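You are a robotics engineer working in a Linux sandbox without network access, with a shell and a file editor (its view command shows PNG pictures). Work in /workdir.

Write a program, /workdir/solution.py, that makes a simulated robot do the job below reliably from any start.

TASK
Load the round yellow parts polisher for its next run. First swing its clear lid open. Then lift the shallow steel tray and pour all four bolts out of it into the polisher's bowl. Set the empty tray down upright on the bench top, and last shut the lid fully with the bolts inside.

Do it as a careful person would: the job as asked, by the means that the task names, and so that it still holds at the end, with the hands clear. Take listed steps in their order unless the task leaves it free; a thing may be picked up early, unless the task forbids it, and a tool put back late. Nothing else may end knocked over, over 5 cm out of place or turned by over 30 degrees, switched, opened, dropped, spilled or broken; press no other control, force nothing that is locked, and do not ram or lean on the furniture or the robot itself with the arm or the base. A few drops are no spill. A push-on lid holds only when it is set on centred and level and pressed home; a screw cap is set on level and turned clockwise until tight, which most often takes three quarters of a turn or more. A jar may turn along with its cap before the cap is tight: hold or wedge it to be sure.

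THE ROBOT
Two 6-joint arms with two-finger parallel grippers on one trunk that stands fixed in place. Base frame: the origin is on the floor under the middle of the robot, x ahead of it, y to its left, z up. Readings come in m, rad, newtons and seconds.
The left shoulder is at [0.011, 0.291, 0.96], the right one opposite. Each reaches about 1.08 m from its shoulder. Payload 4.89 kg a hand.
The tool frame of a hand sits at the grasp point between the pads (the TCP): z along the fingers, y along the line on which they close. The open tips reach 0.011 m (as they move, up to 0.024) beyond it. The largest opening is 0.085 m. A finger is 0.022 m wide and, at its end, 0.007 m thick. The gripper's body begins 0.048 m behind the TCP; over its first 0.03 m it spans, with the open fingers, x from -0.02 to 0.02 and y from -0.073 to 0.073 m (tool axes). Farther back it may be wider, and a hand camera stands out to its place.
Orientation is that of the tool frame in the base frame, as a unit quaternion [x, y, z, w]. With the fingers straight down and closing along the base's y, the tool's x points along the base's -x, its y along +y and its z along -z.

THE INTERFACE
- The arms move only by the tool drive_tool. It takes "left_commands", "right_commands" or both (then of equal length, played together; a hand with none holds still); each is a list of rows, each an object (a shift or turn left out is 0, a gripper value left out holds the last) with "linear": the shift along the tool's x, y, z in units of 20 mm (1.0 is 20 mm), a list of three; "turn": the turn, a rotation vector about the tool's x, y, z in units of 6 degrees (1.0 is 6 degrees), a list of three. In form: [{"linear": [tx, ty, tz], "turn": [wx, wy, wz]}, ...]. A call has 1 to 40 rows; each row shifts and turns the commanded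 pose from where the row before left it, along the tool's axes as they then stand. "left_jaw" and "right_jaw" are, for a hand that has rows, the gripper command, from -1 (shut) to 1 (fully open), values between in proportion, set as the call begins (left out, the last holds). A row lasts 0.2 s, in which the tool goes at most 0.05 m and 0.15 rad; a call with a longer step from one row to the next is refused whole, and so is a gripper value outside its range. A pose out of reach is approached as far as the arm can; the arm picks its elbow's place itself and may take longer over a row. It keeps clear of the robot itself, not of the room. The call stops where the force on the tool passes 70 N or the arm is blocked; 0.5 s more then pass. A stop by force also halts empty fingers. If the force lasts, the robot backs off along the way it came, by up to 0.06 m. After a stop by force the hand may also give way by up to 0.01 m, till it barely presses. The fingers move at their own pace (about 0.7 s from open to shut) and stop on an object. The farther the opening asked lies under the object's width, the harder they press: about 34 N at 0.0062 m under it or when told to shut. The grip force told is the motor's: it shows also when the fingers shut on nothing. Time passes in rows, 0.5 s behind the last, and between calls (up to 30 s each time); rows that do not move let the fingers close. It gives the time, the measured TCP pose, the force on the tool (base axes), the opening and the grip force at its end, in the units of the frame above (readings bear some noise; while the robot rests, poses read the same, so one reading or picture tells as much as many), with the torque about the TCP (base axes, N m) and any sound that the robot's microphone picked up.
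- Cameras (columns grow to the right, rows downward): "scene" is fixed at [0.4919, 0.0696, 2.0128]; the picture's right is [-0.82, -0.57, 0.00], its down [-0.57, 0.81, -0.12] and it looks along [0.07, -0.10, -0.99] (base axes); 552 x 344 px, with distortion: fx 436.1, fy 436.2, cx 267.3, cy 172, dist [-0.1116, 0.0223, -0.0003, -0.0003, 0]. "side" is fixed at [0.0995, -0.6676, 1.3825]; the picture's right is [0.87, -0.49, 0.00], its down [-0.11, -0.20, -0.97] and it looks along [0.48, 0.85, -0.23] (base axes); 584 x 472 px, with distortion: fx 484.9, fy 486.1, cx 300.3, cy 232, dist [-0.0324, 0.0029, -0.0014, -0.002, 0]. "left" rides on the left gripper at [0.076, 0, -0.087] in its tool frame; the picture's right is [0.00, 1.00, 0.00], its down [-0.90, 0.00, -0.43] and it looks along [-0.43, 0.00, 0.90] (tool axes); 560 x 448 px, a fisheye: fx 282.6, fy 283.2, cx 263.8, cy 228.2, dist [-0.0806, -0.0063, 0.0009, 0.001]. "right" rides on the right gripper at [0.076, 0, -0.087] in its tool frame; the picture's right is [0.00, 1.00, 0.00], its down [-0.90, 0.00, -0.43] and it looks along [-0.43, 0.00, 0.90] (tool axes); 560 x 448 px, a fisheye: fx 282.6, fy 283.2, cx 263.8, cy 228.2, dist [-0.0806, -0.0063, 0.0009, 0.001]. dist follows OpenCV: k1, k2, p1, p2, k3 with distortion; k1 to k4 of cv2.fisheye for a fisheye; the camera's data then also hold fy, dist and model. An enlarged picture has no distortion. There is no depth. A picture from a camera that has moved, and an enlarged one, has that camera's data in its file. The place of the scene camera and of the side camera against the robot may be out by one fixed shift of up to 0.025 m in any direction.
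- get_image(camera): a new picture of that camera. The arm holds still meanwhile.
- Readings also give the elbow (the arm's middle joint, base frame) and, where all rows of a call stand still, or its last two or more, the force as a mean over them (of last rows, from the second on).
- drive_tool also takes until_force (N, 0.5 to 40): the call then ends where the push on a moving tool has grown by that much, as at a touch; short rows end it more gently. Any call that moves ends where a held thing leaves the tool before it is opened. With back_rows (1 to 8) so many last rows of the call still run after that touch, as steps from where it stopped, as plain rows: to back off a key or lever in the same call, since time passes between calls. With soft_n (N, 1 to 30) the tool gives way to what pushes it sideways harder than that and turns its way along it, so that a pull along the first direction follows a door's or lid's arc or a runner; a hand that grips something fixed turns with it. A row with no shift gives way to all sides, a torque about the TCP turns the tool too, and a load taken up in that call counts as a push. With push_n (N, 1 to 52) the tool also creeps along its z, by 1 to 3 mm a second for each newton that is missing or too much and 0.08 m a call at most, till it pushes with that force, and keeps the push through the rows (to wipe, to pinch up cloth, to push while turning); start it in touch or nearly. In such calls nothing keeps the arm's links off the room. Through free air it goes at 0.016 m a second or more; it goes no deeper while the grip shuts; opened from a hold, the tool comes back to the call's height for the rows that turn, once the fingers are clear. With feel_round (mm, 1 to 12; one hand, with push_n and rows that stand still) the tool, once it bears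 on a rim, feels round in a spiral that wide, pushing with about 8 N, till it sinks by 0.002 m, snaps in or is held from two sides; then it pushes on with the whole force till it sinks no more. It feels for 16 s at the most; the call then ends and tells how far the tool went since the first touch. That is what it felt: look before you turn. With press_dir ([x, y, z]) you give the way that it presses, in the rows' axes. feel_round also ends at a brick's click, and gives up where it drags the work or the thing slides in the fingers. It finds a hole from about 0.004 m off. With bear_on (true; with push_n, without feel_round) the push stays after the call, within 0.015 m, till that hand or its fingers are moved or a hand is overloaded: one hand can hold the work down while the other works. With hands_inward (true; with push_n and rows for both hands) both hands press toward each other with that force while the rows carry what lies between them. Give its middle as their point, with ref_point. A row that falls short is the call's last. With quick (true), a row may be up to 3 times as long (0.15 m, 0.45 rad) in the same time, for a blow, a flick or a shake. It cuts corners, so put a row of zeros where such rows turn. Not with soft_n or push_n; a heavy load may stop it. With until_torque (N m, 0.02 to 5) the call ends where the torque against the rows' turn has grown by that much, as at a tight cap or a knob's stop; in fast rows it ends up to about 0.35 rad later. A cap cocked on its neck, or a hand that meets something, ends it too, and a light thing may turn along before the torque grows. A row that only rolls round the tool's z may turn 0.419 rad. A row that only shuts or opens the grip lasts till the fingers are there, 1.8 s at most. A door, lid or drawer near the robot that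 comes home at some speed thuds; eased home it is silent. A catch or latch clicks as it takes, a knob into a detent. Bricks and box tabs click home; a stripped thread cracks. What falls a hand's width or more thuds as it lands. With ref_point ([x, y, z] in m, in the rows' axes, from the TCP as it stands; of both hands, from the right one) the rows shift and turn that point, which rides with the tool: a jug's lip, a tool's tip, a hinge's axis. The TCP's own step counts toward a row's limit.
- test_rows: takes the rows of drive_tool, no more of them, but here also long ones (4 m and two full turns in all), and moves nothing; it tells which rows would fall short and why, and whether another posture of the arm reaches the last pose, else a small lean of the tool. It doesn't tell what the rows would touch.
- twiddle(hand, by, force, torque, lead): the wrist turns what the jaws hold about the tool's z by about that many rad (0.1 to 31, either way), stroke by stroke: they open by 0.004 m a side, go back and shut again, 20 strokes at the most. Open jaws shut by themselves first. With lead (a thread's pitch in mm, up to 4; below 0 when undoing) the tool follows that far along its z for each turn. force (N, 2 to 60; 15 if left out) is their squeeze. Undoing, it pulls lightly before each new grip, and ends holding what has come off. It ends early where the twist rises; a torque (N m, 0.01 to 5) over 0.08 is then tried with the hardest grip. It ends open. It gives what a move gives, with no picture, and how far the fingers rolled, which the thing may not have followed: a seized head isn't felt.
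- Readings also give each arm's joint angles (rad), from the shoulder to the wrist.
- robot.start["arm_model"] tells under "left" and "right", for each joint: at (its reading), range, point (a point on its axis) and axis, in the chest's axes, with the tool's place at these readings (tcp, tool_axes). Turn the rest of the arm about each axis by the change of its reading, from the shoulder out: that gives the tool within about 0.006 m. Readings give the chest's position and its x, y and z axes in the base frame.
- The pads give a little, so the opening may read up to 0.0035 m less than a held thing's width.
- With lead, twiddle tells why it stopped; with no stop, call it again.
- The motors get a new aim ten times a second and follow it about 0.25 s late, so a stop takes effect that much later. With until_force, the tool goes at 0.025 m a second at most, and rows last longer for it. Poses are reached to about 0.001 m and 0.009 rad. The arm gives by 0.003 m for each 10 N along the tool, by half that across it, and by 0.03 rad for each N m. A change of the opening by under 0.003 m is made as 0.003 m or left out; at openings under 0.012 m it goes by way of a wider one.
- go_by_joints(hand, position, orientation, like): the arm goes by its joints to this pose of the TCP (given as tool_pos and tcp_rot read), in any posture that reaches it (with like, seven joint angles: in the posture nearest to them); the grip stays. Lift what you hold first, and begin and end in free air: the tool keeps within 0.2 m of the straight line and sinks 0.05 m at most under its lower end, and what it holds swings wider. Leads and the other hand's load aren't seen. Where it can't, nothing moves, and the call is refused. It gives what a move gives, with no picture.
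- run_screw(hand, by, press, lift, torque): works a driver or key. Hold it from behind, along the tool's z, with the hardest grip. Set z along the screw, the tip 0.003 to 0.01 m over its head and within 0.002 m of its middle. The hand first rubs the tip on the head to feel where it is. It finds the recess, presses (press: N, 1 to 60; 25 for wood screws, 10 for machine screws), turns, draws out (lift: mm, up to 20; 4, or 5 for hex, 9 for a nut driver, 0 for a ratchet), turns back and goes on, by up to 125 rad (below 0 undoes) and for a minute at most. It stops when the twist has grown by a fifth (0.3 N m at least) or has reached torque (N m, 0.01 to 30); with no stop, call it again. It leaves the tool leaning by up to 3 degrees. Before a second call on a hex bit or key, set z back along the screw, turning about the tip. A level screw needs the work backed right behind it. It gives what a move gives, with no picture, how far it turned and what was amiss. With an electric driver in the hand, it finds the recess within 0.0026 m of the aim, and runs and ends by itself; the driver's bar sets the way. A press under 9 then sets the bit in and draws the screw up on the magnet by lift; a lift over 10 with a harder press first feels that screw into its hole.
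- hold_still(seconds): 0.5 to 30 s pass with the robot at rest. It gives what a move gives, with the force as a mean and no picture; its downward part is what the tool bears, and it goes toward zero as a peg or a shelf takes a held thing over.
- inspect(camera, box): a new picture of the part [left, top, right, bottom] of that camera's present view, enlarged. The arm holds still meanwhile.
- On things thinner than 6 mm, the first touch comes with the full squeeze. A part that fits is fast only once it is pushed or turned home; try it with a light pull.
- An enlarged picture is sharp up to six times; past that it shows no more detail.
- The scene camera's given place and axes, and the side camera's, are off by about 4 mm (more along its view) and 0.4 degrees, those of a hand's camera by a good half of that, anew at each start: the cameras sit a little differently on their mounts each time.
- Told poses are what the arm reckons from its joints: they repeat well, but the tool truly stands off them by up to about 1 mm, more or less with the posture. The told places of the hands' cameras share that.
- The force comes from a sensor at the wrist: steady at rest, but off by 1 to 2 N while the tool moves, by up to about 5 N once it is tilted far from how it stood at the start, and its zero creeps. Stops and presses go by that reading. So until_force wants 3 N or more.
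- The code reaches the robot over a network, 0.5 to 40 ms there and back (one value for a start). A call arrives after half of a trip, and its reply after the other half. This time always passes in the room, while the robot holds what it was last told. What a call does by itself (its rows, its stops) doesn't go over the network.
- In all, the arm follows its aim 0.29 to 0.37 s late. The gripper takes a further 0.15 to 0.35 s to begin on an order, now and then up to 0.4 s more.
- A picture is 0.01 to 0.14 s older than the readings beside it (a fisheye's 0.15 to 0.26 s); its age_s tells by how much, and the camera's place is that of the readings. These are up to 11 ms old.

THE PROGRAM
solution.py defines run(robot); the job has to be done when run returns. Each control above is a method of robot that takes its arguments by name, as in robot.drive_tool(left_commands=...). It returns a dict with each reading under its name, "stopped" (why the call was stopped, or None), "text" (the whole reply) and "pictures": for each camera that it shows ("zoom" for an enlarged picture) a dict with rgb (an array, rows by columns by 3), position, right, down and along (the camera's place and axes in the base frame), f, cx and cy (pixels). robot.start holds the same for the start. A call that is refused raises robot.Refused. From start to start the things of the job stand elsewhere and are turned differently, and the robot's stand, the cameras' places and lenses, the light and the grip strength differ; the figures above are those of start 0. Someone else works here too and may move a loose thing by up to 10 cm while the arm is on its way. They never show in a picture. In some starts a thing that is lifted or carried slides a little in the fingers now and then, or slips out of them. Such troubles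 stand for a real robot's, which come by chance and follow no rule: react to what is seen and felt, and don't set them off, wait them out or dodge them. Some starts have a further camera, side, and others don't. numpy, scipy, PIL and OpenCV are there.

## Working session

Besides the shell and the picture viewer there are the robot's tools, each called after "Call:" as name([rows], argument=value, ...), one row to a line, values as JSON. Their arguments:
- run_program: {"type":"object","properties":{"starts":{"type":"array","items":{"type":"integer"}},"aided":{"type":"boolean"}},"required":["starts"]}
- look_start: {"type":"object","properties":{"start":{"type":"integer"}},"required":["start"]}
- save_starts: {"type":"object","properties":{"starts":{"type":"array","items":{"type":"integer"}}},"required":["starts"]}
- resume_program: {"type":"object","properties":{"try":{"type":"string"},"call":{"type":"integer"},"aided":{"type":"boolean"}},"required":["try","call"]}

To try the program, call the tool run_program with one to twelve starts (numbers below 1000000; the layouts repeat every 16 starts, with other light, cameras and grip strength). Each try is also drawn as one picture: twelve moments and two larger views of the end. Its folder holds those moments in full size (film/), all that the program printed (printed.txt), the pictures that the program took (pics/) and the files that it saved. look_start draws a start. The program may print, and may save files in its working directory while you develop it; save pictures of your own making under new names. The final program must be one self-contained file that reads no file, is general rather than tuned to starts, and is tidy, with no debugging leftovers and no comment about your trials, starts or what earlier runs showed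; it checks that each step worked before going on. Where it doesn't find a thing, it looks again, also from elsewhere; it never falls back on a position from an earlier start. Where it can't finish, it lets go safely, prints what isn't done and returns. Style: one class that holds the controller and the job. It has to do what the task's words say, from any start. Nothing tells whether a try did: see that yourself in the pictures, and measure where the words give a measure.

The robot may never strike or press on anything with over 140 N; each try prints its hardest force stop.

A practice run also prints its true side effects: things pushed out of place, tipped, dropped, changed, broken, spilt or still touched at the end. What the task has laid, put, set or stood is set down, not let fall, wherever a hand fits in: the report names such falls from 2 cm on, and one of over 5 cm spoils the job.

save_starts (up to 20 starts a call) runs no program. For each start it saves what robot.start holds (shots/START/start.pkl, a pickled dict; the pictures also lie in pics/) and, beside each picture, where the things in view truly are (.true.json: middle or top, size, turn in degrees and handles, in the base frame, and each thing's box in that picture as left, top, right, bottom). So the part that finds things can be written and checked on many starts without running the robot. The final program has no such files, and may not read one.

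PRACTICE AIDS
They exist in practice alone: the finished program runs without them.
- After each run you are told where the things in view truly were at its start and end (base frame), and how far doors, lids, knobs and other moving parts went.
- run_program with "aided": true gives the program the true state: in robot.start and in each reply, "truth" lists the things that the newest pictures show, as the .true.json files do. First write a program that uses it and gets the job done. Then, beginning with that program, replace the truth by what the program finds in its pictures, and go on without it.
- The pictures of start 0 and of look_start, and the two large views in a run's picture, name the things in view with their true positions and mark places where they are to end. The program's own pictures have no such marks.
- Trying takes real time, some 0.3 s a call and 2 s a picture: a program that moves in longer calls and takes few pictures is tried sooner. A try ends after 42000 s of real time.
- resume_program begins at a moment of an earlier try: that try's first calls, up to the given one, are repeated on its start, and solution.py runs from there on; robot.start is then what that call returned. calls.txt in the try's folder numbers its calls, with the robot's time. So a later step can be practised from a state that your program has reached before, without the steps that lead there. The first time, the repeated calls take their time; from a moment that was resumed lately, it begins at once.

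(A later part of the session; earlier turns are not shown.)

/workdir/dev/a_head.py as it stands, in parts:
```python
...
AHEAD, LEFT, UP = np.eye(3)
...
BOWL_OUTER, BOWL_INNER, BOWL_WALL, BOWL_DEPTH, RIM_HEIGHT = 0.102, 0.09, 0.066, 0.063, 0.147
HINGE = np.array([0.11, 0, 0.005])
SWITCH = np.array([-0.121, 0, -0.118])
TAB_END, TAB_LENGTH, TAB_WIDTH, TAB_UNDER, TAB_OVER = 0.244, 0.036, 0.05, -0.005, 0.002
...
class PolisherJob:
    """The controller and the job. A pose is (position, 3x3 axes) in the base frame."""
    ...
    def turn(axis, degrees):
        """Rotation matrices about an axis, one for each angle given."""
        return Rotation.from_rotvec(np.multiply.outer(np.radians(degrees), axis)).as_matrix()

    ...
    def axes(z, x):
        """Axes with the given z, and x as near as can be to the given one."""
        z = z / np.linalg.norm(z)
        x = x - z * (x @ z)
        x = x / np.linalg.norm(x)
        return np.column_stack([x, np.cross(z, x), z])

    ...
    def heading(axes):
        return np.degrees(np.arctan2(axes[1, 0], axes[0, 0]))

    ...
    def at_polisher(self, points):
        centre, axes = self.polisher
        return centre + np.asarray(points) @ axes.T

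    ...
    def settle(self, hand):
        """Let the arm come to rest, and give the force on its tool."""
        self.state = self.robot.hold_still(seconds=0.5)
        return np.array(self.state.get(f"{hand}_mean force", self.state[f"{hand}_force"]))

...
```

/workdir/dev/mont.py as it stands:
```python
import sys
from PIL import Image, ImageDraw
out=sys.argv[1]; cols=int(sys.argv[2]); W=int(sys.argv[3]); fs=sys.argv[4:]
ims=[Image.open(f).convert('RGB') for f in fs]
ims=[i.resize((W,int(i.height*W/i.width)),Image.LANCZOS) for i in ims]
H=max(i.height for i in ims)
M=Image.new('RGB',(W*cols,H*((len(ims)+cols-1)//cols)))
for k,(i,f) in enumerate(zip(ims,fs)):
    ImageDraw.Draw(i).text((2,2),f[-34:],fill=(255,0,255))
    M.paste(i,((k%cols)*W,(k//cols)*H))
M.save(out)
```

```bash
cd /workdir; for s in 0 2 3 4 5 6; do echo "== $s"; grep -E "weight|touch|pressed|LOST|tray off" runs/006_start$s/log.txt | grep -E "weight|touch|pressed|LOST|poured|back" | cut -c1-110 | tr '\n' ';' ; echo; done; echo; tail -22 runs/006_start2/log.txt | cut -c1-200
```

```text
== 0
70.5 weight 3.43;97.8 poured tray off [0.0025 0.0005 0.0002] tilt 125 125.0;119.0 back tray off [ 0.002   0.001  -0.0015] tilt 1 0.0;121.7 touch [0.0003 0.0011 0.0005];181.9 pressed [-0.0008 -0.0023 -0.0003];
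== 2
72.2 weight 3.46;104.4 poured tray off [ 0.0031  0.0019 -0.0008] tilt 124 125.0;123.4 back tray off [ 0.003   0.     -0.0135] tilt 2 0.0;125.2 touch [0.0013 0.001  0.0107];199.8 pressed [-0.0026  0.0013  0.0012];
== 3
69.9 weight 3.86;94.5 poured tray off [ 0.0011 -0.0004  0.0004] tilt 125 125.0;113.3 back tray off [ 0.001  -0.001  -0.0015] tilt 1 0.0;116.0 touch [0.0001 0.0004 0.0006];176.6 pressed [-0.0024 -0.0013  0.0001];
== 4
70.2 weight 3.8600000000000003;94.7 poured tray off [ 0.0005 -0.0005  0.0002] tilt 125 125.0;113.5 back tray off [ 0.001   0.001  -0.0005] tilt 1 0.0;116.2 touch [0.0006 0.0009 0.0007];178.8 pressed [-0.0009 -0.0009 -0.0004];
== 5
69.8 weight 3.43;94.6 poured tray off [-0.0003 -0.001  -0.0006] tilt 125 125.0;113.5 back tray off [ 0.001  -0.002  -0.0015] tilt 1 0.0;116.2 touch [-0.0002 -0.001   0.0007];177.7 pressed [-0.0008  0.0007 -0.0002];
== 6
70.3 weight 3.4000000000000004;96.2 poured tray off [ 0.0009  0.0004 -0.0038] tilt 125 125.0;115.0 back tray off [ 0.003  -0.001  -0.0125] tilt 2 0.0;116.9 touch [-0.     -0.0001  0.0109];178.9 pressed [0.0009 0.0016 0.0009];

130.3     left [0.5453, -0.1398, 1.0421] F [2.2, 1.4, -0.3] M [-0.16, 0.21, -0.15] op 0.022 
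139.0     left [0.5857, 0.03, 1.2344] F [-1.4, -0.6, -0.4] M [0.08, -0.22, -0.01] op 0.0853 
140.1     left [0.5795, 0.04, 1.2461] F [-0.8, 0.1, -0.2] M [0.01, -0.1, 0.0] op 0.0853 
144.2     left [0.7602, 0.0801, 1.227] F [-0.8, 1.0, -0.2] M [-0.14, -0.12, -0.02] op 0.0853 
153.2     left [0.5311, 0.0793, 1.1491] F [4.1, 1.4, -0.5] M [-0.06, 0.03, -0.23] op 0.0853 
157.2     left [0.8194, 0.0806, 1.2723] F [1.9, 1.4, 0.3] M [-0.15, 0.19, -0.19] op 0.08 
161.4     left [0.9092, 0.0806, 1.2743] F [0.0, 1.6, 3.3] M [-0.12, -0.1, -0.14] op 0.0808 
162.6     left [0.9098, 0.0806, 1.2742] F [1.7, 1.4, 2.6] M [-0.1, 0.07, -0.14] op 0.0808 ["stopped in row 3 (left hand): the force on the tool changed by as much as was asked; the commanded pose now 
163.7     left [0.9102, 0.0804, 1.2851] F [2.3, 1.2, -0.1] M [-0.13, 0.15, -0.14] op 0.08 
165.0     left [0.8574, 0.0811, 1.3302] F [1.7, 0.9, 0.3] M [-0.1, 0.17, -0.12] op 0.08 
169.7     left [0.5583, 0.0823, 1.1616] F [2.9, 1.3, -0.1] M [-0.07, 0.09, -0.23] op 0.0853 
173.6     left [0.8556, 0.0809, 1.2808] F [2.8, 1.5, -0.2] M [-0.17, 0.21, -0.19] op 0.08 
178.0     left [0.946, 0.0797, 1.2797] F [1.7, 0.9, -0.4] M [-0.11, 0.09, -0.14] op 0.08 
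179.6     left [0.9437, 0.0803, 1.2586] F [2.0, 1.7, -0.1] M [-0.17, 0.17, -0.22] op 0.08 
188.4     left [0.7517, 0.0807, 1.2076] F [2.5, 1.6, -0.2] M [-0.17, 0.19, -0.19] op 0.08 
197.0     left [0.6738, 0.081, 1.0545] F [2.8, 1.7, -0.1] M [-0.08, 0.08, -0.26] op 0.04 
199.8     left [0.6748, 0.0813, 1.0413] F [3.8, 1.5, 2.4] M [-0.04, 0.0, -0.22] op 0.0404 ["stopped in row 12 (left hand): the force on the tool changed by as much as was asked; the commanded pose now
199.8 pressed [-0.0026  0.0013  0.0012]
200.9     left [0.6745, 0.081, 1.0527] F [2.8, 2.2, -1.3] M [-0.1, -0.1, -0.34] op 0.04 
202.2     left [0.6074, 0.0818, 1.0721] F [3.1, 1.3, -0.4] M [-0.05, 0.03, -0.21] op 0.04 
203.7     left [0.5602, 0.0796, 1.1566] F [3.0, 1.7, -1.1] M [-0.07, -0.07, -0.27] op 0.0848 
213.2     left [0.2992, 0.4469, 1.3519] F [-1.2, 0.1, -0.3] M [0.0, -0.16, -0.02] op 0.0848 
```

```bash
cd /workdir && for s in 2 6; do grep -E "tray off" runs/006_start$s/log.txt | cut -c1-110; done; python3 - <<'EOF'
import pickle,glob
for f in sorted(glob.glob('/workdir/runs/006_start2/*.pkl')):
    p=pickle.load(open(f,'rb')); print(f[-14:],[(t['now'],t['centre']) for t in p['truth'] if t['name']=='polisher lid'],p['known']['polisher lid']['now'])
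EOF
sed -n 3,8p runs/006_start2/log.txt | cut -c1-200; python3 dev/mont.py pics/m.png 4 400 $(ls runs/006_start2/pics/*left.png | sed -n '7,14p')
```

```text
73.2 lifted tray off [ 0.001   0.     -0.0005] tilt 1 0.0
79.9 over tray off [ 0.0017  0.0007 -0.0015] tilt 1 0.0
96.2 tipped tray off [ 0.0038 -0.0001 -0.003 ] tilt 85 85.0
104.4 poured tray off [ 0.0031  0.0019 -0.0008] tilt 124 125.0
117.1 level tray off [ 0.0027  0.0007 -0.0125] tilt 2 0.0
123.4 back tray off [ 0.003   0.     -0.0135] tilt 2 0.0
71.3 lifted tray off [ 0.001   0.001  -0.0005] tilt 1 0.0
79.4 over tray off [ 0.0007  0.0023 -0.0015] tilt 1 0.0
88.1 tipped tray off [ 0.0007  0.0005 -0.003 ] tilt 85 85.0
96.2 poured tray off [ 0.0009  0.0004 -0.0038] tilt 125 125.0
108.7 level tray off [ 0.0027  0.0013 -0.0075] tilt 1 0.0
115.0 back tray off [ 0.003  -0.001  -0.0125] tilt 2 0.0
2/01_front.pkl [(-0.0, [0.811, 0.08, 1.049])] -0.0
2/02_front.pkl [(93.5, [0.934, 0.08, 1.172])] 93.5
/03_survey.pkl [(93.5, [0.934, 0.08, 1.172])] 93.5
2/04_sight.pkl [(93.5, [0.934, 0.08, 1.172])] 93.5
2/05_sight.pkl [(93.5, [0.934, 0.08, 1.172])] 93.5
2/06_sight.pkl [(93.5, [0.934, 0.08, 1.172])] 93.5
/07_lifted.pkl [(93.5, [0.934, 0.08, 1.172])] 93.5
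t2/08_over.pkl [(93.5, [0.934, 0.08, 1.172])] 93.5
/09_tipped.pkl [(93.5, [0.934, 0.08, 1.172])] 93.5
/10_poured.pkl [(93.5, [0.934, 0.08, 1.172])] 93.5
2/11_level.pkl [(93.5, [0.934, 0.08, 1.172])] 93.5
t2/12_back.pkl [(93.5, [0.934, 0.08, 1.172])] 93.5
/13_survey.pkl [(93.5, [0.934, 0.08, 1.172])] 93.5
t2/14_bowl.pkl [(93.5, [0.934, 0.08, 1.172])] 93.5
2/15_front.pkl [(93.5, [0.934, 0.08, 1.172])] 93.5
2/16_front.pkl [(95.0, [0.937, 0.08, 1.171])] 95.0
2/17_front.pkl [(-0.0, [0.811, 0.08, 1.049])] -0.0
15.4     left [0.6401, 0.0808, 1.0557] F [3.4, 1.4, -0.2] M [-0.08, 0.07, -0.23] op 0.0404 
18.0     left [0.6896, 0.0808, 1.0562] F [3.5, 1.4, -0.3] M [-0.08, 0.04, -0.24] op 0.0404 
34.1     left [0.9257, 0.0809, 1.3055] F [2.5, 1.7, -0.1] M [-0.14, 0.1, -0.24] op 0.0404 
35.4     left [0.8631, 0.0808, 1.3337] F [3.0, 1.4, -0.2] M [-0.1, 0.13, -0.22] op 0.0404 
39.5     left [0.56, 0.0804, 1.1573] F [3.4, 1.9, -0.8] M [-0.09, -0.01, -0.29] op 0.0853 
48.0     left [0.5805, 0.04, 1.2476] F [-1.1, -0.1, -0.2] M [0.02, -0.15, -0.01] op 0.0853 
```

View /workdir/pics/m.png

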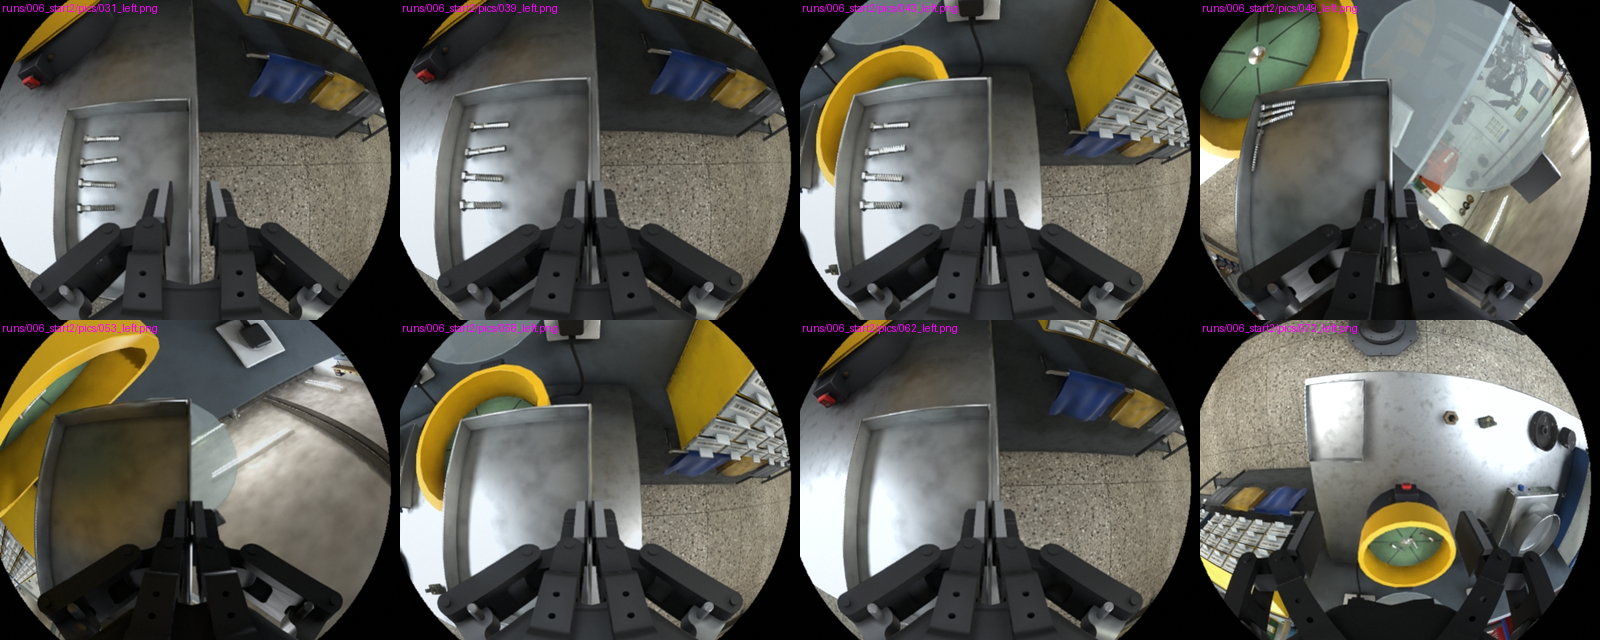

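```bash
cd /workdir && cat > dev/b_vis.py <<'EOF'
    # ------------------------------------------------------------------ pictures

    def look(self, hand):
        self.settle(hand)
        return self.robot.get_image(camera=hand)["pictures"][hand]

    @staticmethod
    def project(picture, points):
        """Pixels of points in a hand camera's fisheye picture."""
        x, y, z = ((points - picture["position"]) @ picture[axis] for axis in ("right", "down", "along"))
        spread = np.hypot(x, y) + 1e-12
        angle = np.minimum(np.arctan2(spread, z), 1.5)
        bent = angle * np.polyval([*picture["dist"][::-1], 1], angle ** 2) / spread
        return np.stack([picture["cx"] + picture["f"] * x * bent, picture["cy"] + picture["fy"] * y * bent], axis=-1)

    @staticmethod
    def rays(picture, pixels):
        lens = np.array([[picture["f"], 0, picture["cx"]], [0, picture["fy"], picture["cy"]], [0, 0, 1]])
        flat = cv2.fisheye.undistortPoints(np.asarray(pixels, float).reshape(-1, 1, 2), lens,
                                           np.asarray(picture["dist"], float))[:, 0]
        return flat[:, :1] * picture["right"] + flat[:, 1:] * picture["down"] + picture["along"]

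    @staticmethod
    def sample(image, pixels):
        """Values of an image at a table of pixels; zero outside it."""
        return cv2.remap(image, np.ascontiguousarray(pixels, np.float32), None, cv2.INTER_LINEAR)

    @staticmethod
    def channels(picture):
        return np.moveaxis(picture["rgb"][..., :3].astype(np.float32), -1, 0)

    def brightness(self, picture):
        """Log brightness, in which an edge is as strong in the shade as in the light."""
        return np.log(cv2.GaussianBlur(self.channels(picture).mean(axis=0), (0, 0), 0.7) + 20)

    @staticmethod
    def normals(pixels):
        along = np.gradient(pixels, axis=-2)
        return along[..., ::-1] * [1, -1] / (np.linalg.norm(along, axis=-1, keepdims=True) + 1e-9)

    @staticmethod
    def blobs(mask, least):
        """Pixel lists (column, row) of the patches of a mask, the largest first."""
        count, labels, stats, _ = cv2.connectedComponentsWithStats(mask.astype(np.uint8))
        order = sorted(range(1, count), key=lambda k: -stats[k, cv2.CC_STAT_AREA])
        return [np.argwhere(labels == k)[:, ::-1] for k in order if stats[k, cv2.CC_STAT_AREA] >= least]

    # ------------------------------------------------------------------ seeing the polisher

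    def bowl_outline(self, picture, centre, uncovered):
        """Pixels round the bowl's yellow: its outer wall and, with the lid up, its rim as well."""
        to_camera = picture["position"] - centre
        facing = np.arctan2(to_camera[1], to_camera[0])
        seen = np.arccos(min(0.99, BOWL_OUTER / np.hypot(*to_camera[:2])))
        top = np.linspace(-seen, seen - 2 * np.pi if uncovered else seen, 40)
        down = np.linspace(0, BOWL_WALL, 12)[1:-1]
        angles = facing + np.concatenate([top, np.full(10, seen), np.linspace(seen, -seen, 40), np.full(10, -seen)])
        depths = np.concatenate([np.zeros(40), down, np.full(40, BOWL_WALL), down[::-1]])
        return self.project(picture, centre + np.column_stack([BOWL_OUTER * np.cos(angles),
                                                               BOWL_OUTER * np.sin(angles), -depths]))

    def fit_bowl(self, picture, yellow, centre, uncovered):
        """Draw the outline onto the edges of the yellow. Returns the centre and the share that found an edge."""
        for span in (14, 7, 4, 3):
            pixels = self.bowl_outline(picture, centre, uncovered)
            outward = self.normals(pixels)
            outward *= np.sign(np.sum(outward * (pixels - pixels.mean(axis=0))))
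            offsets = np.arange(-span - 1, span + 1.1, 0.25)
            profiles = self.sample(yellow, pixels[:, None] + offsets[:, None] * outward[:, None])
            drops = profiles[:, :-8] - profiles[:, 8:]
            edges = pixels + offsets[4:-4][drops.argmax(axis=1), None] * outward
            strong = drops.max(axis=1) > 0.15 * np.median(profiles.max(axis=1)) + 3
            if strong.sum() < 30:
                return centre, 0.0

            def misses(guess):
                return np.sum((self.bowl_outline(picture, guess, uncovered) - edges) * outward, axis=1)[strong]

            centre = least_squares(misses, centre, loss="soft_l1", f_scale=0.7, x_scale=0.01, max_nfev=20).x
        return centre, np.sum(np.abs(misses(centre)) < 1.5) / len(pixels)

    def see_polisher(self, picture):
        """The pose of a round yellow bowl with a red switch below it, or None."""
        red, green, blue = self.channels(picture)
        total = red + green + blue + 20
        yellow = np.minimum(red, green) - blue
        switches = self.blobs((red - np.maximum(green, blue)) / total > 0.33, 8)
        camera, best, best_share = np.asarray(picture["position"]), None, 0.5
        for patch in self.blobs(yellow / total > 0.19, 500)[:4]:
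            rays = self.rays(picture, patch[::3])
            bearings = np.arctan2(rays[:, 1], rays[:, 0])
            first, last = np.percentile(bearings, [0.2, 99.8])
            distance = BOWL_OUTER / np.sin((last - first) / 2 + 1e-6)
            slope = np.percentile(rays[:, 2] / np.hypot(rays[:, 0], rays[:, 1]), 0.5)
            guess = camera + [distance * np.cos((first + last) / 2), distance * np.sin((first + last) / 2),
                              slope * (distance - BOWL_OUTER) + BOWL_WALL]
            if not 0.15 < distance < 1.0:
                continue
            centre, share = max((self.fit_bowl(picture, yellow, guess, uncovered) for uncovered in (False, True)),
                                key=lambda fit: fit[1])
            for switch in switches if share > best_share else []:
                ray = self.rays(picture, switch.mean(axis=0))[0]
                inward = centre - camera - ray * (centre[2] + SWITCH[2] - camera[2]) / ray[2]
                if ray[2] < 0 and abs(np.hypot(*inward[:2]) + SWITCH[0]) < 0.025:
                    best, best_share = (centre, self.axes(UP, inward)), share
                    self.info = share, np.hypot(*inward[:2])
                    break
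        return best

    def see_lid_angle(self, picture):
        """The angle at which the outlines of the lid and of its dark tab fit the picture best."""
        light = self.brightness(picture)
        angles = np.arange(-2.0, 99.0, 0.5)
        around = np.radians(np.linspace(20, 340, 96))
        disc = np.column_stack([-BOWL_OUTER * np.cos(around) - HINGE[0], BOWL_OUTER * np.sin(around), 0 * around])
        box = np.array(list(itertools.product((-TAB_END, TAB_LENGTH - TAB_END), (-TAB_WIDTH / 2, TAB_WIDTH / 2),
                                              (TAB_UNDER, TAB_OVER))))
        scores = []
        for lid in self.turn(LEFT, angles):
            edge = self.project(picture, self.at_polisher(HINGE + disc @ lid.T))
            across = 2 * self.normals(edge)
            steps = self.sample(light, (edge + across)[None]) - self.sample(light, (edge - across)[None])
            corners = self.project(picture, self.at_polisher(HINGE + box @ lid.T))
            hull = cv2.convexHull(corners.astype(np.float32))[:, 0]
            inside, outside = (np.zeros(light.shape, np.uint8) for _ in range(2))
            cv2.fillConvexPoly(inside, np.round(hull * 8).astype(np.int32), 1, shift=3)
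            outside = cv2.dilate(inside, np.ones((7, 7), np.uint8)) - inside
            darker = np.median(light[outside > 0]) - np.mean(light[inside > 0]) if inside.any() else 0
            scores.append((np.minimum(np.abs(steps.reshape(-1, 6).mean(axis=1)), 0.15).mean() / 0.15, darker))
        self.scores = np.array(scores)
        return angles[np.argmax(self.scores.sum(axis=1))]

EOF
cat > dev/tv.py <<'EOF'
import sys,pickle,glob,time; sys.path[:0]=['/workdir/dev']
src=''.join(open(f'/workdir/dev/{n}.py').read() for n in ('a_head','b_vis','c_job'))
exec(src)
np.set_printoptions(precision=1,suppress=True,linewidth=200)
class R: pass
def job():
    r=R(); r.start=pickle.load(open(f'/workdir/shots/0/start.pkl','rb')); return PolisherJob(r)
def tile(ims,cols,name='/workdir/pics/m.png'):
    H=max(i.shape[0] for i in ims);W=max(i.shape[1] for i in ims)
    M=np.zeros((H*((len(ims)+cols-1)//cols),W*cols,3),np.uint8)
    for k,i in enumerate(ims): M[k//cols*H:k//cols*H+i.shape[0],k%cols*W:k%cols*W+i.shape[1]]=i if i.ndim==3 else i[...,None]
    cv2.imwrite(name,M[...,::-1])
EOF
cat > dev/t_pol.py <<'EOF'
exec(open('/workdir/dev/tv.py').read())
j=job(); ims=[]
for f in sorted(glob.glob(sys.argv[1])):
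    p=pickle.load(open(f,'rb')); L=p['known']['polisher lid']; C=np.array(L['pivot'])-HINGE
    t0=time.time(); r=j.see_polisher(p)
    if r is None: print(f,'none'); continue
    j.polisher=r; a=j.see_lid_angle(p); S=j.scores; k=S.sum(1).argmax(); far=np.abs(np.arange(len(S))-k)>16
    print(f[-24:],(r[0]-C)*1000,round(j.heading(r[1]),1),np.round(j.info,3).tolist(),'lid',a,L['now'],S[k].round(2).tolist(),round(S.sum(1)[far].max(),2),round(time.time()-t0,1))
    if len(ims)<4:
        im=cv2.resize(p['rgb'][60:300,180:480],None,fx=2.5,fy=2.5,interpolation=cv2.INTER_CUBIC)
        for u in j.bowl_outline(p,r[0],a>45): cv2.circle(im,tuple(np.round((u-[180,60]+.5)*2.5-.5).astype(int)),1,(0,0,255),-1)
        ims.append(im)
tile(ims[:2],2)
EOF
python3 dev/t_pol.py 'runs/006_*/*front.pkl'
```

```text
/006_start0/01_front.pkl [-10.5  -2.7   2.4] -1.3 [0.75, 0.106] lid -1.0 -0.0 [1.0, 0.23000000417232513] 0.73 0.1
/006_start0/02_front.pkl [-9.4 -2.1  0. ] -1.4 [0.99, 0.105] lid 91.0 93.3 [0.9100000262260437, 0.5899999737739563] 1.25 0.1
/006_start0/15_front.pkl [-9.9 -2.3  0.2] -2.0 [0.99, 0.104] lid 89.0 93.3 [0.7599999904632568, 0.5799999833106995] 1.15 0.1
/006_start0/16_front.pkl [-10.1  -2.4   2. ] -1.6 [0.71, 0.106] lid -1.5 -0.0 [1.0, 0.23000000417232513] 0.77 0.1
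/006_start2/01_front.pkl [-9.3 -5.   3.8] -1.1 [0.75, 0.106] lid -1.5 -0.0 [1.0, 0.17000000178813934] 0.76 0.1
/006_start2/02_front.pkl [-9.1 -5.1  2.9] -1.2 [0.94, 0.105] lid 90.5 93.5 [0.800000011920929, 0.6200000047683716] 1.23 0.1
/006_start2/15_front.pkl [-9.9 -5.   2.8] -1.3 [0.94, 0.103] lid 89.5 93.5 [0.7099999785423279, 0.6200000047683716] 1.26 0.1
/006_start2/16_front.pkl [-9.1 -4.9  2.9] -1.4 [0.97, 0.105] lid 92.0 95.0 [0.8299999833106995, 0.550000011920929] 1.19 0.1
/006_start2/17_front.pkl [-9.2 -5.2  4.2] -1.4 [0.73, 0.105] lid -1.5 -0.0 [1.0, 0.20999999344348907] 0.76 0.1
/006_start3/01_front.pkl [-8.4 -6.   4.2] -0.9 [0.78, 0.107] lid -1.5 -0.0 [1.0, 0.20000000298023224] 0.75 0.1
/006_start3/02_front.pkl [-8.5 -5.7  2.8] -1.4 [0.95, 0.106] lid 91.0 93.3 [0.8600000143051147, 0.6499999761581421] 1.28 0.1
/006_start3/15_front.pkl [-8.3 -6.   3.1] -1.1 [0.95, 0.106] lid 90.0 93.3 [0.8100000023841858, 0.6800000071525574] 1.27 0.1
/006_start3/16_front.pkl [-8.6 -6.   4.3] -0.9 [0.69, 0.107] lid -1.5 -0.0 [1.0, 0.20999999344348907] 0.76 0.1
/006_start4/01_front.pkl [-7.9  1.9  4.1] -1.8 [0.75, 0.106] lid -2.0 -0.0 [1.0, 0.23000000417232513] 0.77 0.1
/006_start4/02_front.pkl [-7.2  2.3  2.2] -1.8 [0.99, 0.105] lid 88.5 93.1 [0.7599999904632568, 0.6000000238418579] 1.28 0.1
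/006_start4/15_front.pkl [-7.   2.3  2.2] -1.7 [0.97, 0.105] lid 89.0 93.1 [0.7699999809265137, 0.6200000047683716] 1.25 0.1
/006_start4/16_front.pkl [-7.5  2.1  4.4] -1.5 [0.77, 0.106] lid -1.5 -0.0 [1.0, 0.2199999988079071] 0.84 0.1
/006_start5/01_front.pkl [-6.6  2.7  1.4] 1.5 [0.74, 0.105] lid -0.5 -0.0 [0.9599999785423279, 0.4300000071525574] 0.78 0.2
/006_start5/02_front.pkl [-6.2  2.5 -0.9] 1.6 [0.96, 0.104] lid 95.5 93.3 [0.6700000166893005, 0.6899999976158142] 1.26 0.1
/006_start5/15_front.pkl [-5.8  2.7 -1.1] 1.8 [0.95, 0.104] lid 95.5 93.3 [0.6800000071525574, 0.6700000166893005] 1.25 0.2
/006_start5/16_front.pkl [-7.1  2.8  1.6] 1.4 [0.74, 0.106] lid -0.5 -0.0 [0.949999988079071, 0.44999998807907104] 0.78 0.2
/006_start6/01_front.pkl [-9.  -0.9  4.6] -1.6 [0.76, 0.106] lid -1.5 -0.0 [1.0, 0.23000000417232513] 0.77 0.1
/006_start6/02_front.pkl [-8.2 -0.9  3.2] -1.7 [0.95, 0.105] lid 89.0 93.2 [0.7599999904632568, 0.6100000143051147] 1.21 0.1
/006_start6/15_front.pkl [-8.6 -0.5  2.9] -1.8 [0.98, 0.105] lid 90.0 93.2 [0.6899999976158142, 0.6499999761581421] 1.28 0.1
/006_start6/16_front.pkl [-8.6 -1.   4.8] -1.3 [0.77, 0.106] lid -1.5 -0.0 [1.0, 0.2199999988079071] 0.81 0.1
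```

View /workdir/pics/m.png

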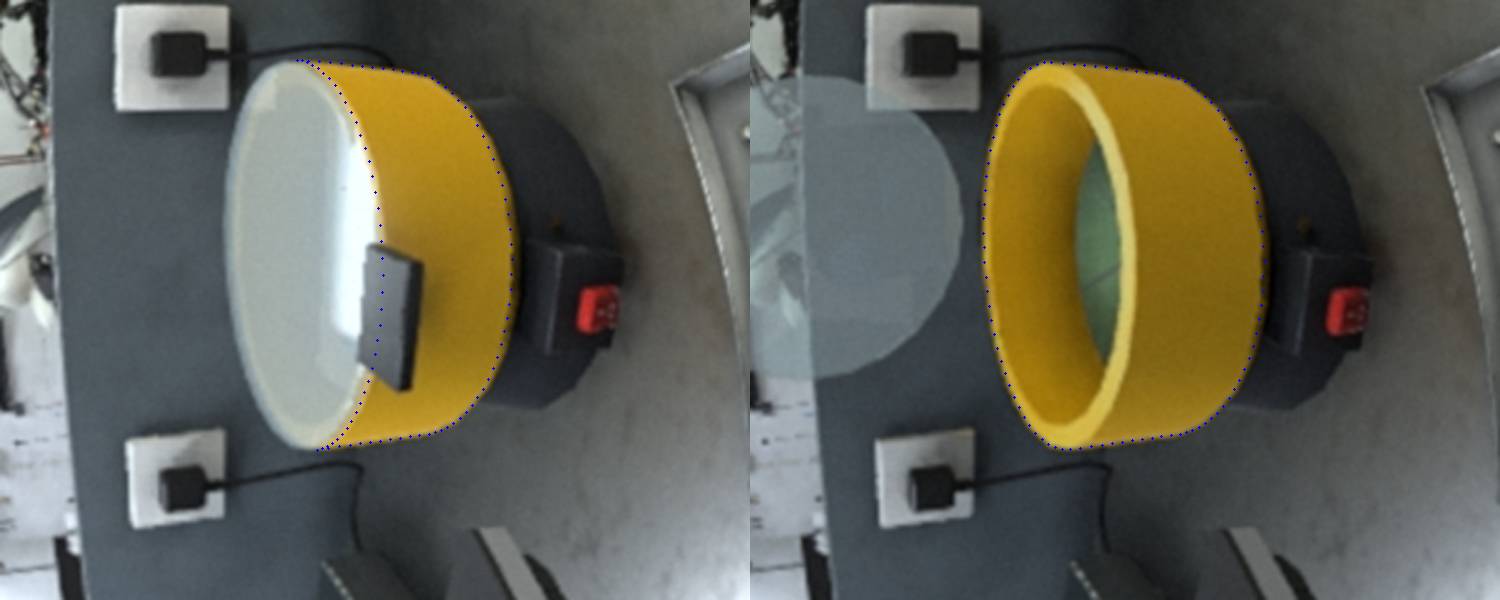

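```bash
cd /workdir/dev && cat a_head.py
```

```text
"""Load the parts polisher: open its lid, pour in the bolts, set the tray down, shut the lid."""
import itertools

import cv2
import numpy as np
from scipy.optimize import least_squares
from scipy.spatial.transform import Rotation

AHEAD, LEFT, UP = np.eye(3)
HANDS = ("left", "right")

# The arm (m): upper arm, forearm, sideways offset of the wrist, wrist link, wrist centre to TCP.
UPPER_ARM, FOREARM, WRIST_SIDE, WRIST_LINK, HAND_LENGTH = 0.425, 0.392, 0.134, 0.1, 0.242
TOOL_AT_ZERO = np.array([[-1.0, 0, 0], [0, 0, 1], [0, 1, 0]])
FULL_OPENING = 0.085
# Balls (x, y, z, radius in the tool frame) round the knuckles, the gripper's body and the camera.
HAND_BALLS = np.array([[0, 0.04, -0.06, 0.025], [0, -0.04, -0.06, 0.025], [0, 0, -0.11, 0.045],
                       [0, 0, -0.17, 0.045], [0.08, 0, -0.097, 0.03]])
ARM_RADIUS = 0.065

# The polisher, from the middle of its rim, with x from the lid's tab to the hinge.
BOWL_OUTER, BOWL_INNER, BOWL_WALL, BOWL_DEPTH, RIM_HEIGHT = 0.102, 0.09, 0.066, 0.063, 0.147
HINGE = np.array([0.11, 0, 0.005])
SWITCH = np.array([-0.121, 0, -0.118])
TAB_END, TAB_LENGTH, TAB_WIDTH, TAB_UNDER, TAB_OVER = 0.244, 0.036, 0.05, -0.005, 0.002
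LID_OPEN = 93.0

# The tray: half its length and width, and the height of its rim.
TRAY_HALF, TRAY_HEIGHT = (0.089, 0.064), 0.025
WALL_GAP = 0.022
POUR_TILT = 125.0


class PolisherJob:
    """The controller and the job. A pose is (position, 3x3 axes) in the base frame."""

    def __init__(self, robot):
        self.robot = robot
        self.state = robot.start
        self.aim = {hand: self.measured(hand) for hand in HANDS}
        model = robot.start["arm_model"]["right"]
        self.shoulder = np.add(model["point"][0], robot.start["chest position"])
        self.limits = np.delete(np.array(model["range"]), 2, axis=0)
        self.polisher = None
        self.holder = None
        self.to_do = ["open the lid", "pour the bolts into the bowl", "set the tray down", "shut the lid"]

    # ------------------------------------------------------------------ geometry

    @staticmethod
    def turn(axis, degrees):
        """Rotation matrices about an axis, one for each angle given."""
        return Rotation.from_rotvec(np.multiply.outer(np.radians(degrees), axis)).as_matrix()

    @staticmethod
    def axes(z, x):
        """Axes with the given z, and x as near as can be to the given one."""
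        z = z / np.linalg.norm(z)
        x = x - z * (x @ z)
        x = x / np.linalg.norm(x)
        return np.column_stack([x, np.cross(z, x), z])

    @staticmethod
    def heading(axes):
        return np.degrees(np.arctan2(axes[1, 0], axes[0, 0]))

    @staticmethod
    def shifted(pose, by):
        return pose[0] + by, pose[1]

    @staticmethod
    def between(start, end, count):
        """Poses on the straight way from start (left out) to end."""
        swing = Rotation.from_matrix(start[1].T @ end[1]).as_rotvec()
        return [(start[0] + t * (end[0] - start[0]), start[1] @ Rotation.from_rotvec(t * swing).as_matrix())
                for t in np.linspace(0, 1, count + 1)[1:]]

    @staticmethod
    def tip_reach(opening):
        """How far the fingertips reach beyond the TCP."""
        return 0.024 - 0.013 * (opening / FULL_OPENING) ** 2

    def at_polisher(self, points):
        centre, axes = self.polisher
        return centre + np.asarray(points) @ axes.T

    @property
    def bench_height(self):
        return self.polisher[0][2] - RIM_HEIGHT

    # ------------------------------------------------------------------ kinematics and clearance

    @staticmethod
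    def mirror(hand):
        return np.array([1.0, 1.0 if hand == "right" else -1.0, 1.0])

    def solve_arm(self, hand, path):
        """Joint angles (elbow up) for each pose, and points along the forearm and the wrist."""
        mirror = self.mirror(hand)
        axes = np.array([pose[1] for pose in path]) * np.outer(mirror, mirror)
        wrist = np.array([pose[0] for pose in path]) * mirror - HAND_LENGTH * axes[:, :, 2] - self.shoulder
        spread = np.maximum(np.hypot(wrist[:, 0], wrist[:, 1]), WRIST_SIDE)
        pan = np.arctan2(wrist[:, 1], wrist[:, 0]) - np.arcsin(WRIST_SIDE / spread)
        plane = self.turn(UP, np.degrees(pan))
        rest = plane.transpose(0, 2, 1) @ axes @ TOOL_AT_ZERO.T
        pitch = np.arctan2(-rest[:, 0, 1], -rest[:, 2, 1])
        bend = np.arccos(np.clip(rest[:, 1, 1], -1, 1))
        roll = np.arctan2(-rest[:, 1, 0], rest[:, 1, 2])
        out = np.sqrt(spread ** 2 - WRIST_SIDE ** 2) - WRIST_LINK * np.cos(pitch)
        high = wrist[:, 2] + WRIST_LINK * np.sin(pitch)
        elbow = np.arccos(np.clip((out ** 2 + high ** 2 - UPPER_ARM ** 2 - FOREARM ** 2)
                                  / (2 * UPPER_ARM * FOREARM), -1, 1))
        lift = np.arctan2(out, high) - np.arctan2(FOREARM * np.sin(elbow), UPPER_ARM + FOREARM * np.cos(elbow))
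        lowest = self.limits[3].mean() - np.pi
        nod = (lift + elbow - pitch - lowest) % (2 * np.pi) + lowest
        joint = UPPER_ARM * np.column_stack([np.sin(lift), 0 * lift, np.cos(lift)])
        end = np.column_stack([out, 0 * out, high])
        links = np.stack([(joint + end) / 2, (joint + 3 * end) / 4, end, end + WRIST_SIDE * LEFT], axis=1)
        links = np.concatenate([links @ plane.transpose(0, 2, 1), wrist[:, None]], axis=1)
        return np.column_stack([pan, lift, elbow, nod, bend, roll]), (links + self.shoulder) * mirror

    def pose_of(self, hand, joints):
        pan, lift, elbow, nod, bend, roll = joints
        mirror, pitch, plane = self.mirror(hand), lift + elbow - nod, self.turn(UP, np.degrees(pan))
        axes = plane @ Rotation.from_euler("YXY", [pitch, -bend, roll]).as_matrix() @ TOOL_AT_ZERO
        wrist = [UPPER_ARM * np.sin(lift) + FOREARM * np.sin(lift + elbow) + WRIST_LINK * np.cos(pitch), WRIST_SIDE,
                 UPPER_ARM * np.cos(lift) + FOREARM * np.cos(lift + elbow) - WRIST_LINK * np.sin(pitch)]
        return (self.shoulder + plane @ wrist + HAND_LENGTH * axes[:, 2]) * mirror, axes * np.outer(mirror, mirror)

    def room_distance(self, points):
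        """Distance to the bench, the polisher with its lid up, and the zones beside and behind it."""
        if self.polisher is None:
            return np.full(points.shape[:-1], np.inf)
        x, y, z = np.moveaxis((points - self.polisher[0]) @ self.polisher[1], -1, 0)
        radius = np.hypot(x, y)
        solids = [(z + RIM_HEIGHT,), (radius - 0.105, z), (radius - 0.125, z + 0.09),
                  (0.105 - x, abs(y) - 0.11, z - 0.245), (0.15 - x, z - 0.16),
                  (-0.13 - x, 0.2 - y, z - 0.03), (-0.04 - x, y + 0.26, z - 0.16)]
        return np.min([np.linalg.norm(np.maximum(faces, 0), axis=0) + np.minimum(np.max(faces, axis=0), 0)
                       for faces in solids], axis=0)

    def ease(self, hand, path):
        """How much room a path leaves: 1 is plenty, below 0 it can't be driven."""
        joints, links = self.solve_arm(hand, path)
        if len(path) > 1 and np.abs(np.diff(joints, axis=0)).max() > 1.2:
            return -1.0
        spare = np.minimum(joints - self.limits[:, 0], self.limits[:, 1] - joints)
        spare[:, 2] -= 0.2
        spare[:, 4] = np.minimum(joints[:, 4], np.pi - joints[:, 4]) - 0.25
        balls = np.array([position + HAND_BALLS[:, :3] @ axes.T for position, axes in path])
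        return min(1.0, (spare.min() - 0.05) / 0.3,
                   ((self.room_distance(balls) - HAND_BALLS[:, 3]).min() - 0.005) / 0.02,
                   (self.room_distance(links).min() - ARM_RADIUS - 0.015) / 0.03)

    # ------------------------------------------------------------------ motion

    def measured(self, hand):
        return (np.array(self.state[f"{hand}_tool_pos"], float),
                Rotation.from_quat(self.state[f"{hand}_tcp_rot"]).as_matrix())

    def drive(self, hand, path, speed=0.15, opening=None, **options):
        """Drive through the poses. Returns why the hand stopped early, or None."""
        rows, pose = [], self.aim[hand]
        for goal in path:
            swing = Rotation.from_matrix(pose[1].T @ goal[1]).as_rotvec()
            count = max(np.linalg.norm(goal[0] - pose[0]) / (0.2 * speed),
                        np.linalg.norm(swing) / np.clip(0.7 * speed, 0.03, 0.14))
            count = max(1, int(np.ceil(count)))
            for step in self.between(pose, goal, count):
                rows.append({"linear": (pose[1].T @ (step[0] - pose[0]) / 0.02).tolist(),
                             "turn": (np.degrees(swing) / count / 6).tolist()})
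                pose = step
        if opening is not None:
            options[f"{hand}_jaw"] = float(2 * opening / FULL_OPENING - 1)
        for first in range(0, len(rows), 40):
            self.state = self.robot.drive_tool(**{f"{hand}_commands": rows[first:first + 40]}, **options)
            self.trace(hand)
            if self.state["stopped"]:
                self.aim[hand] = self.measured(hand)
                return self.state["stopped"]
        self.aim[hand] = pose
        return None

    def move(self, hand, path, **options):
        """Drive through free air, where nothing should stop the hand."""
        stopped = self.drive(hand, path, **options)
        if stopped:
            raise RuntimeError(f"the {hand} hand was stopped on its way: {stopped}")

    def step_aside(self, hand, by, **options):
        self.move(hand, [self.shifted(self.aim[hand], by)], **options)

    def set_opening(self, hand, opening):
        self.drive(hand, [self.aim[hand]] * 6, opening=opening)
        return self.state[f"{hand}_opening"]

    def settle(self, hand):
        """Let the arm come to rest, and give the force on its tool."""
        self.state = self.robot.hold_still(seconds=0.5)
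        return np.array(self.state.get(f"{hand}_mean force", self.state[f"{hand}_force"]))

    def swing(self, hand, start, end):
        """Poses along the way on which the joints turn evenly."""
        first, last = self.solve_arm(hand, [start, end])[0]
        count = int(np.abs(last - first).max() / 0.07) + 1
        return [self.pose_of(hand, first + t * (last - first)) for t in np.linspace(0, 1, count + 1)[1:-1]] + [end]

    def parked(self, hand):
        return np.array([0.3, -0.45, 1.35]) * self.mirror(hand), self.axes(-UP, -AHEAD)

    def travel(self, hand, goal, opening=None):
        """Take an empty hand to a pose in free air, with the other arm out of the way."""
        other = HANDS[hand == "left"]
        if goal is not None and np.linalg.norm(self.aim[other][0] - self.parked(other)[0]) > 0.02:
            self.travel(other, None)
        start, goal = self.aim[hand], goal or self.parked(hand)
        routes = [self.swing(hand, start, goal)]
        for by in ([0, 0, 0.08], [-0.08, 0, 0.08], [-0.15, 0, 0.15]):
            leave, arrive = self.shifted(start, by), self.shifted(goal, by)
            routes.append(self.between(start, leave, 4) + self.swing(hand, leave, arrive) + self.between(arrive, goal, 4))
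        routes.append(self.swing(hand, start, self.parked(hand)) + self.swing(hand, self.parked(hand), goal))
        wanted = min(self.ease(hand, [start]), self.ease(hand, [goal])) - 0.05
        lowest = min(start[0][2], goal[0][2]) - 0.03
        for route in routes:
            tips = np.array([position + 0.01 * axes[:, 2] for position, axes in route])
            room = self.room_distance(tips)
            if self.ease(hand, route) >= wanted and tips[:, 2].min() > lowest \
                    and room.min() >= min(0.04, room[0], room[-1]):
                return self.move(hand, route, speed=0.22, opening=opening)
        raise RuntimeError(f"no clear way for the {hand} hand")
```

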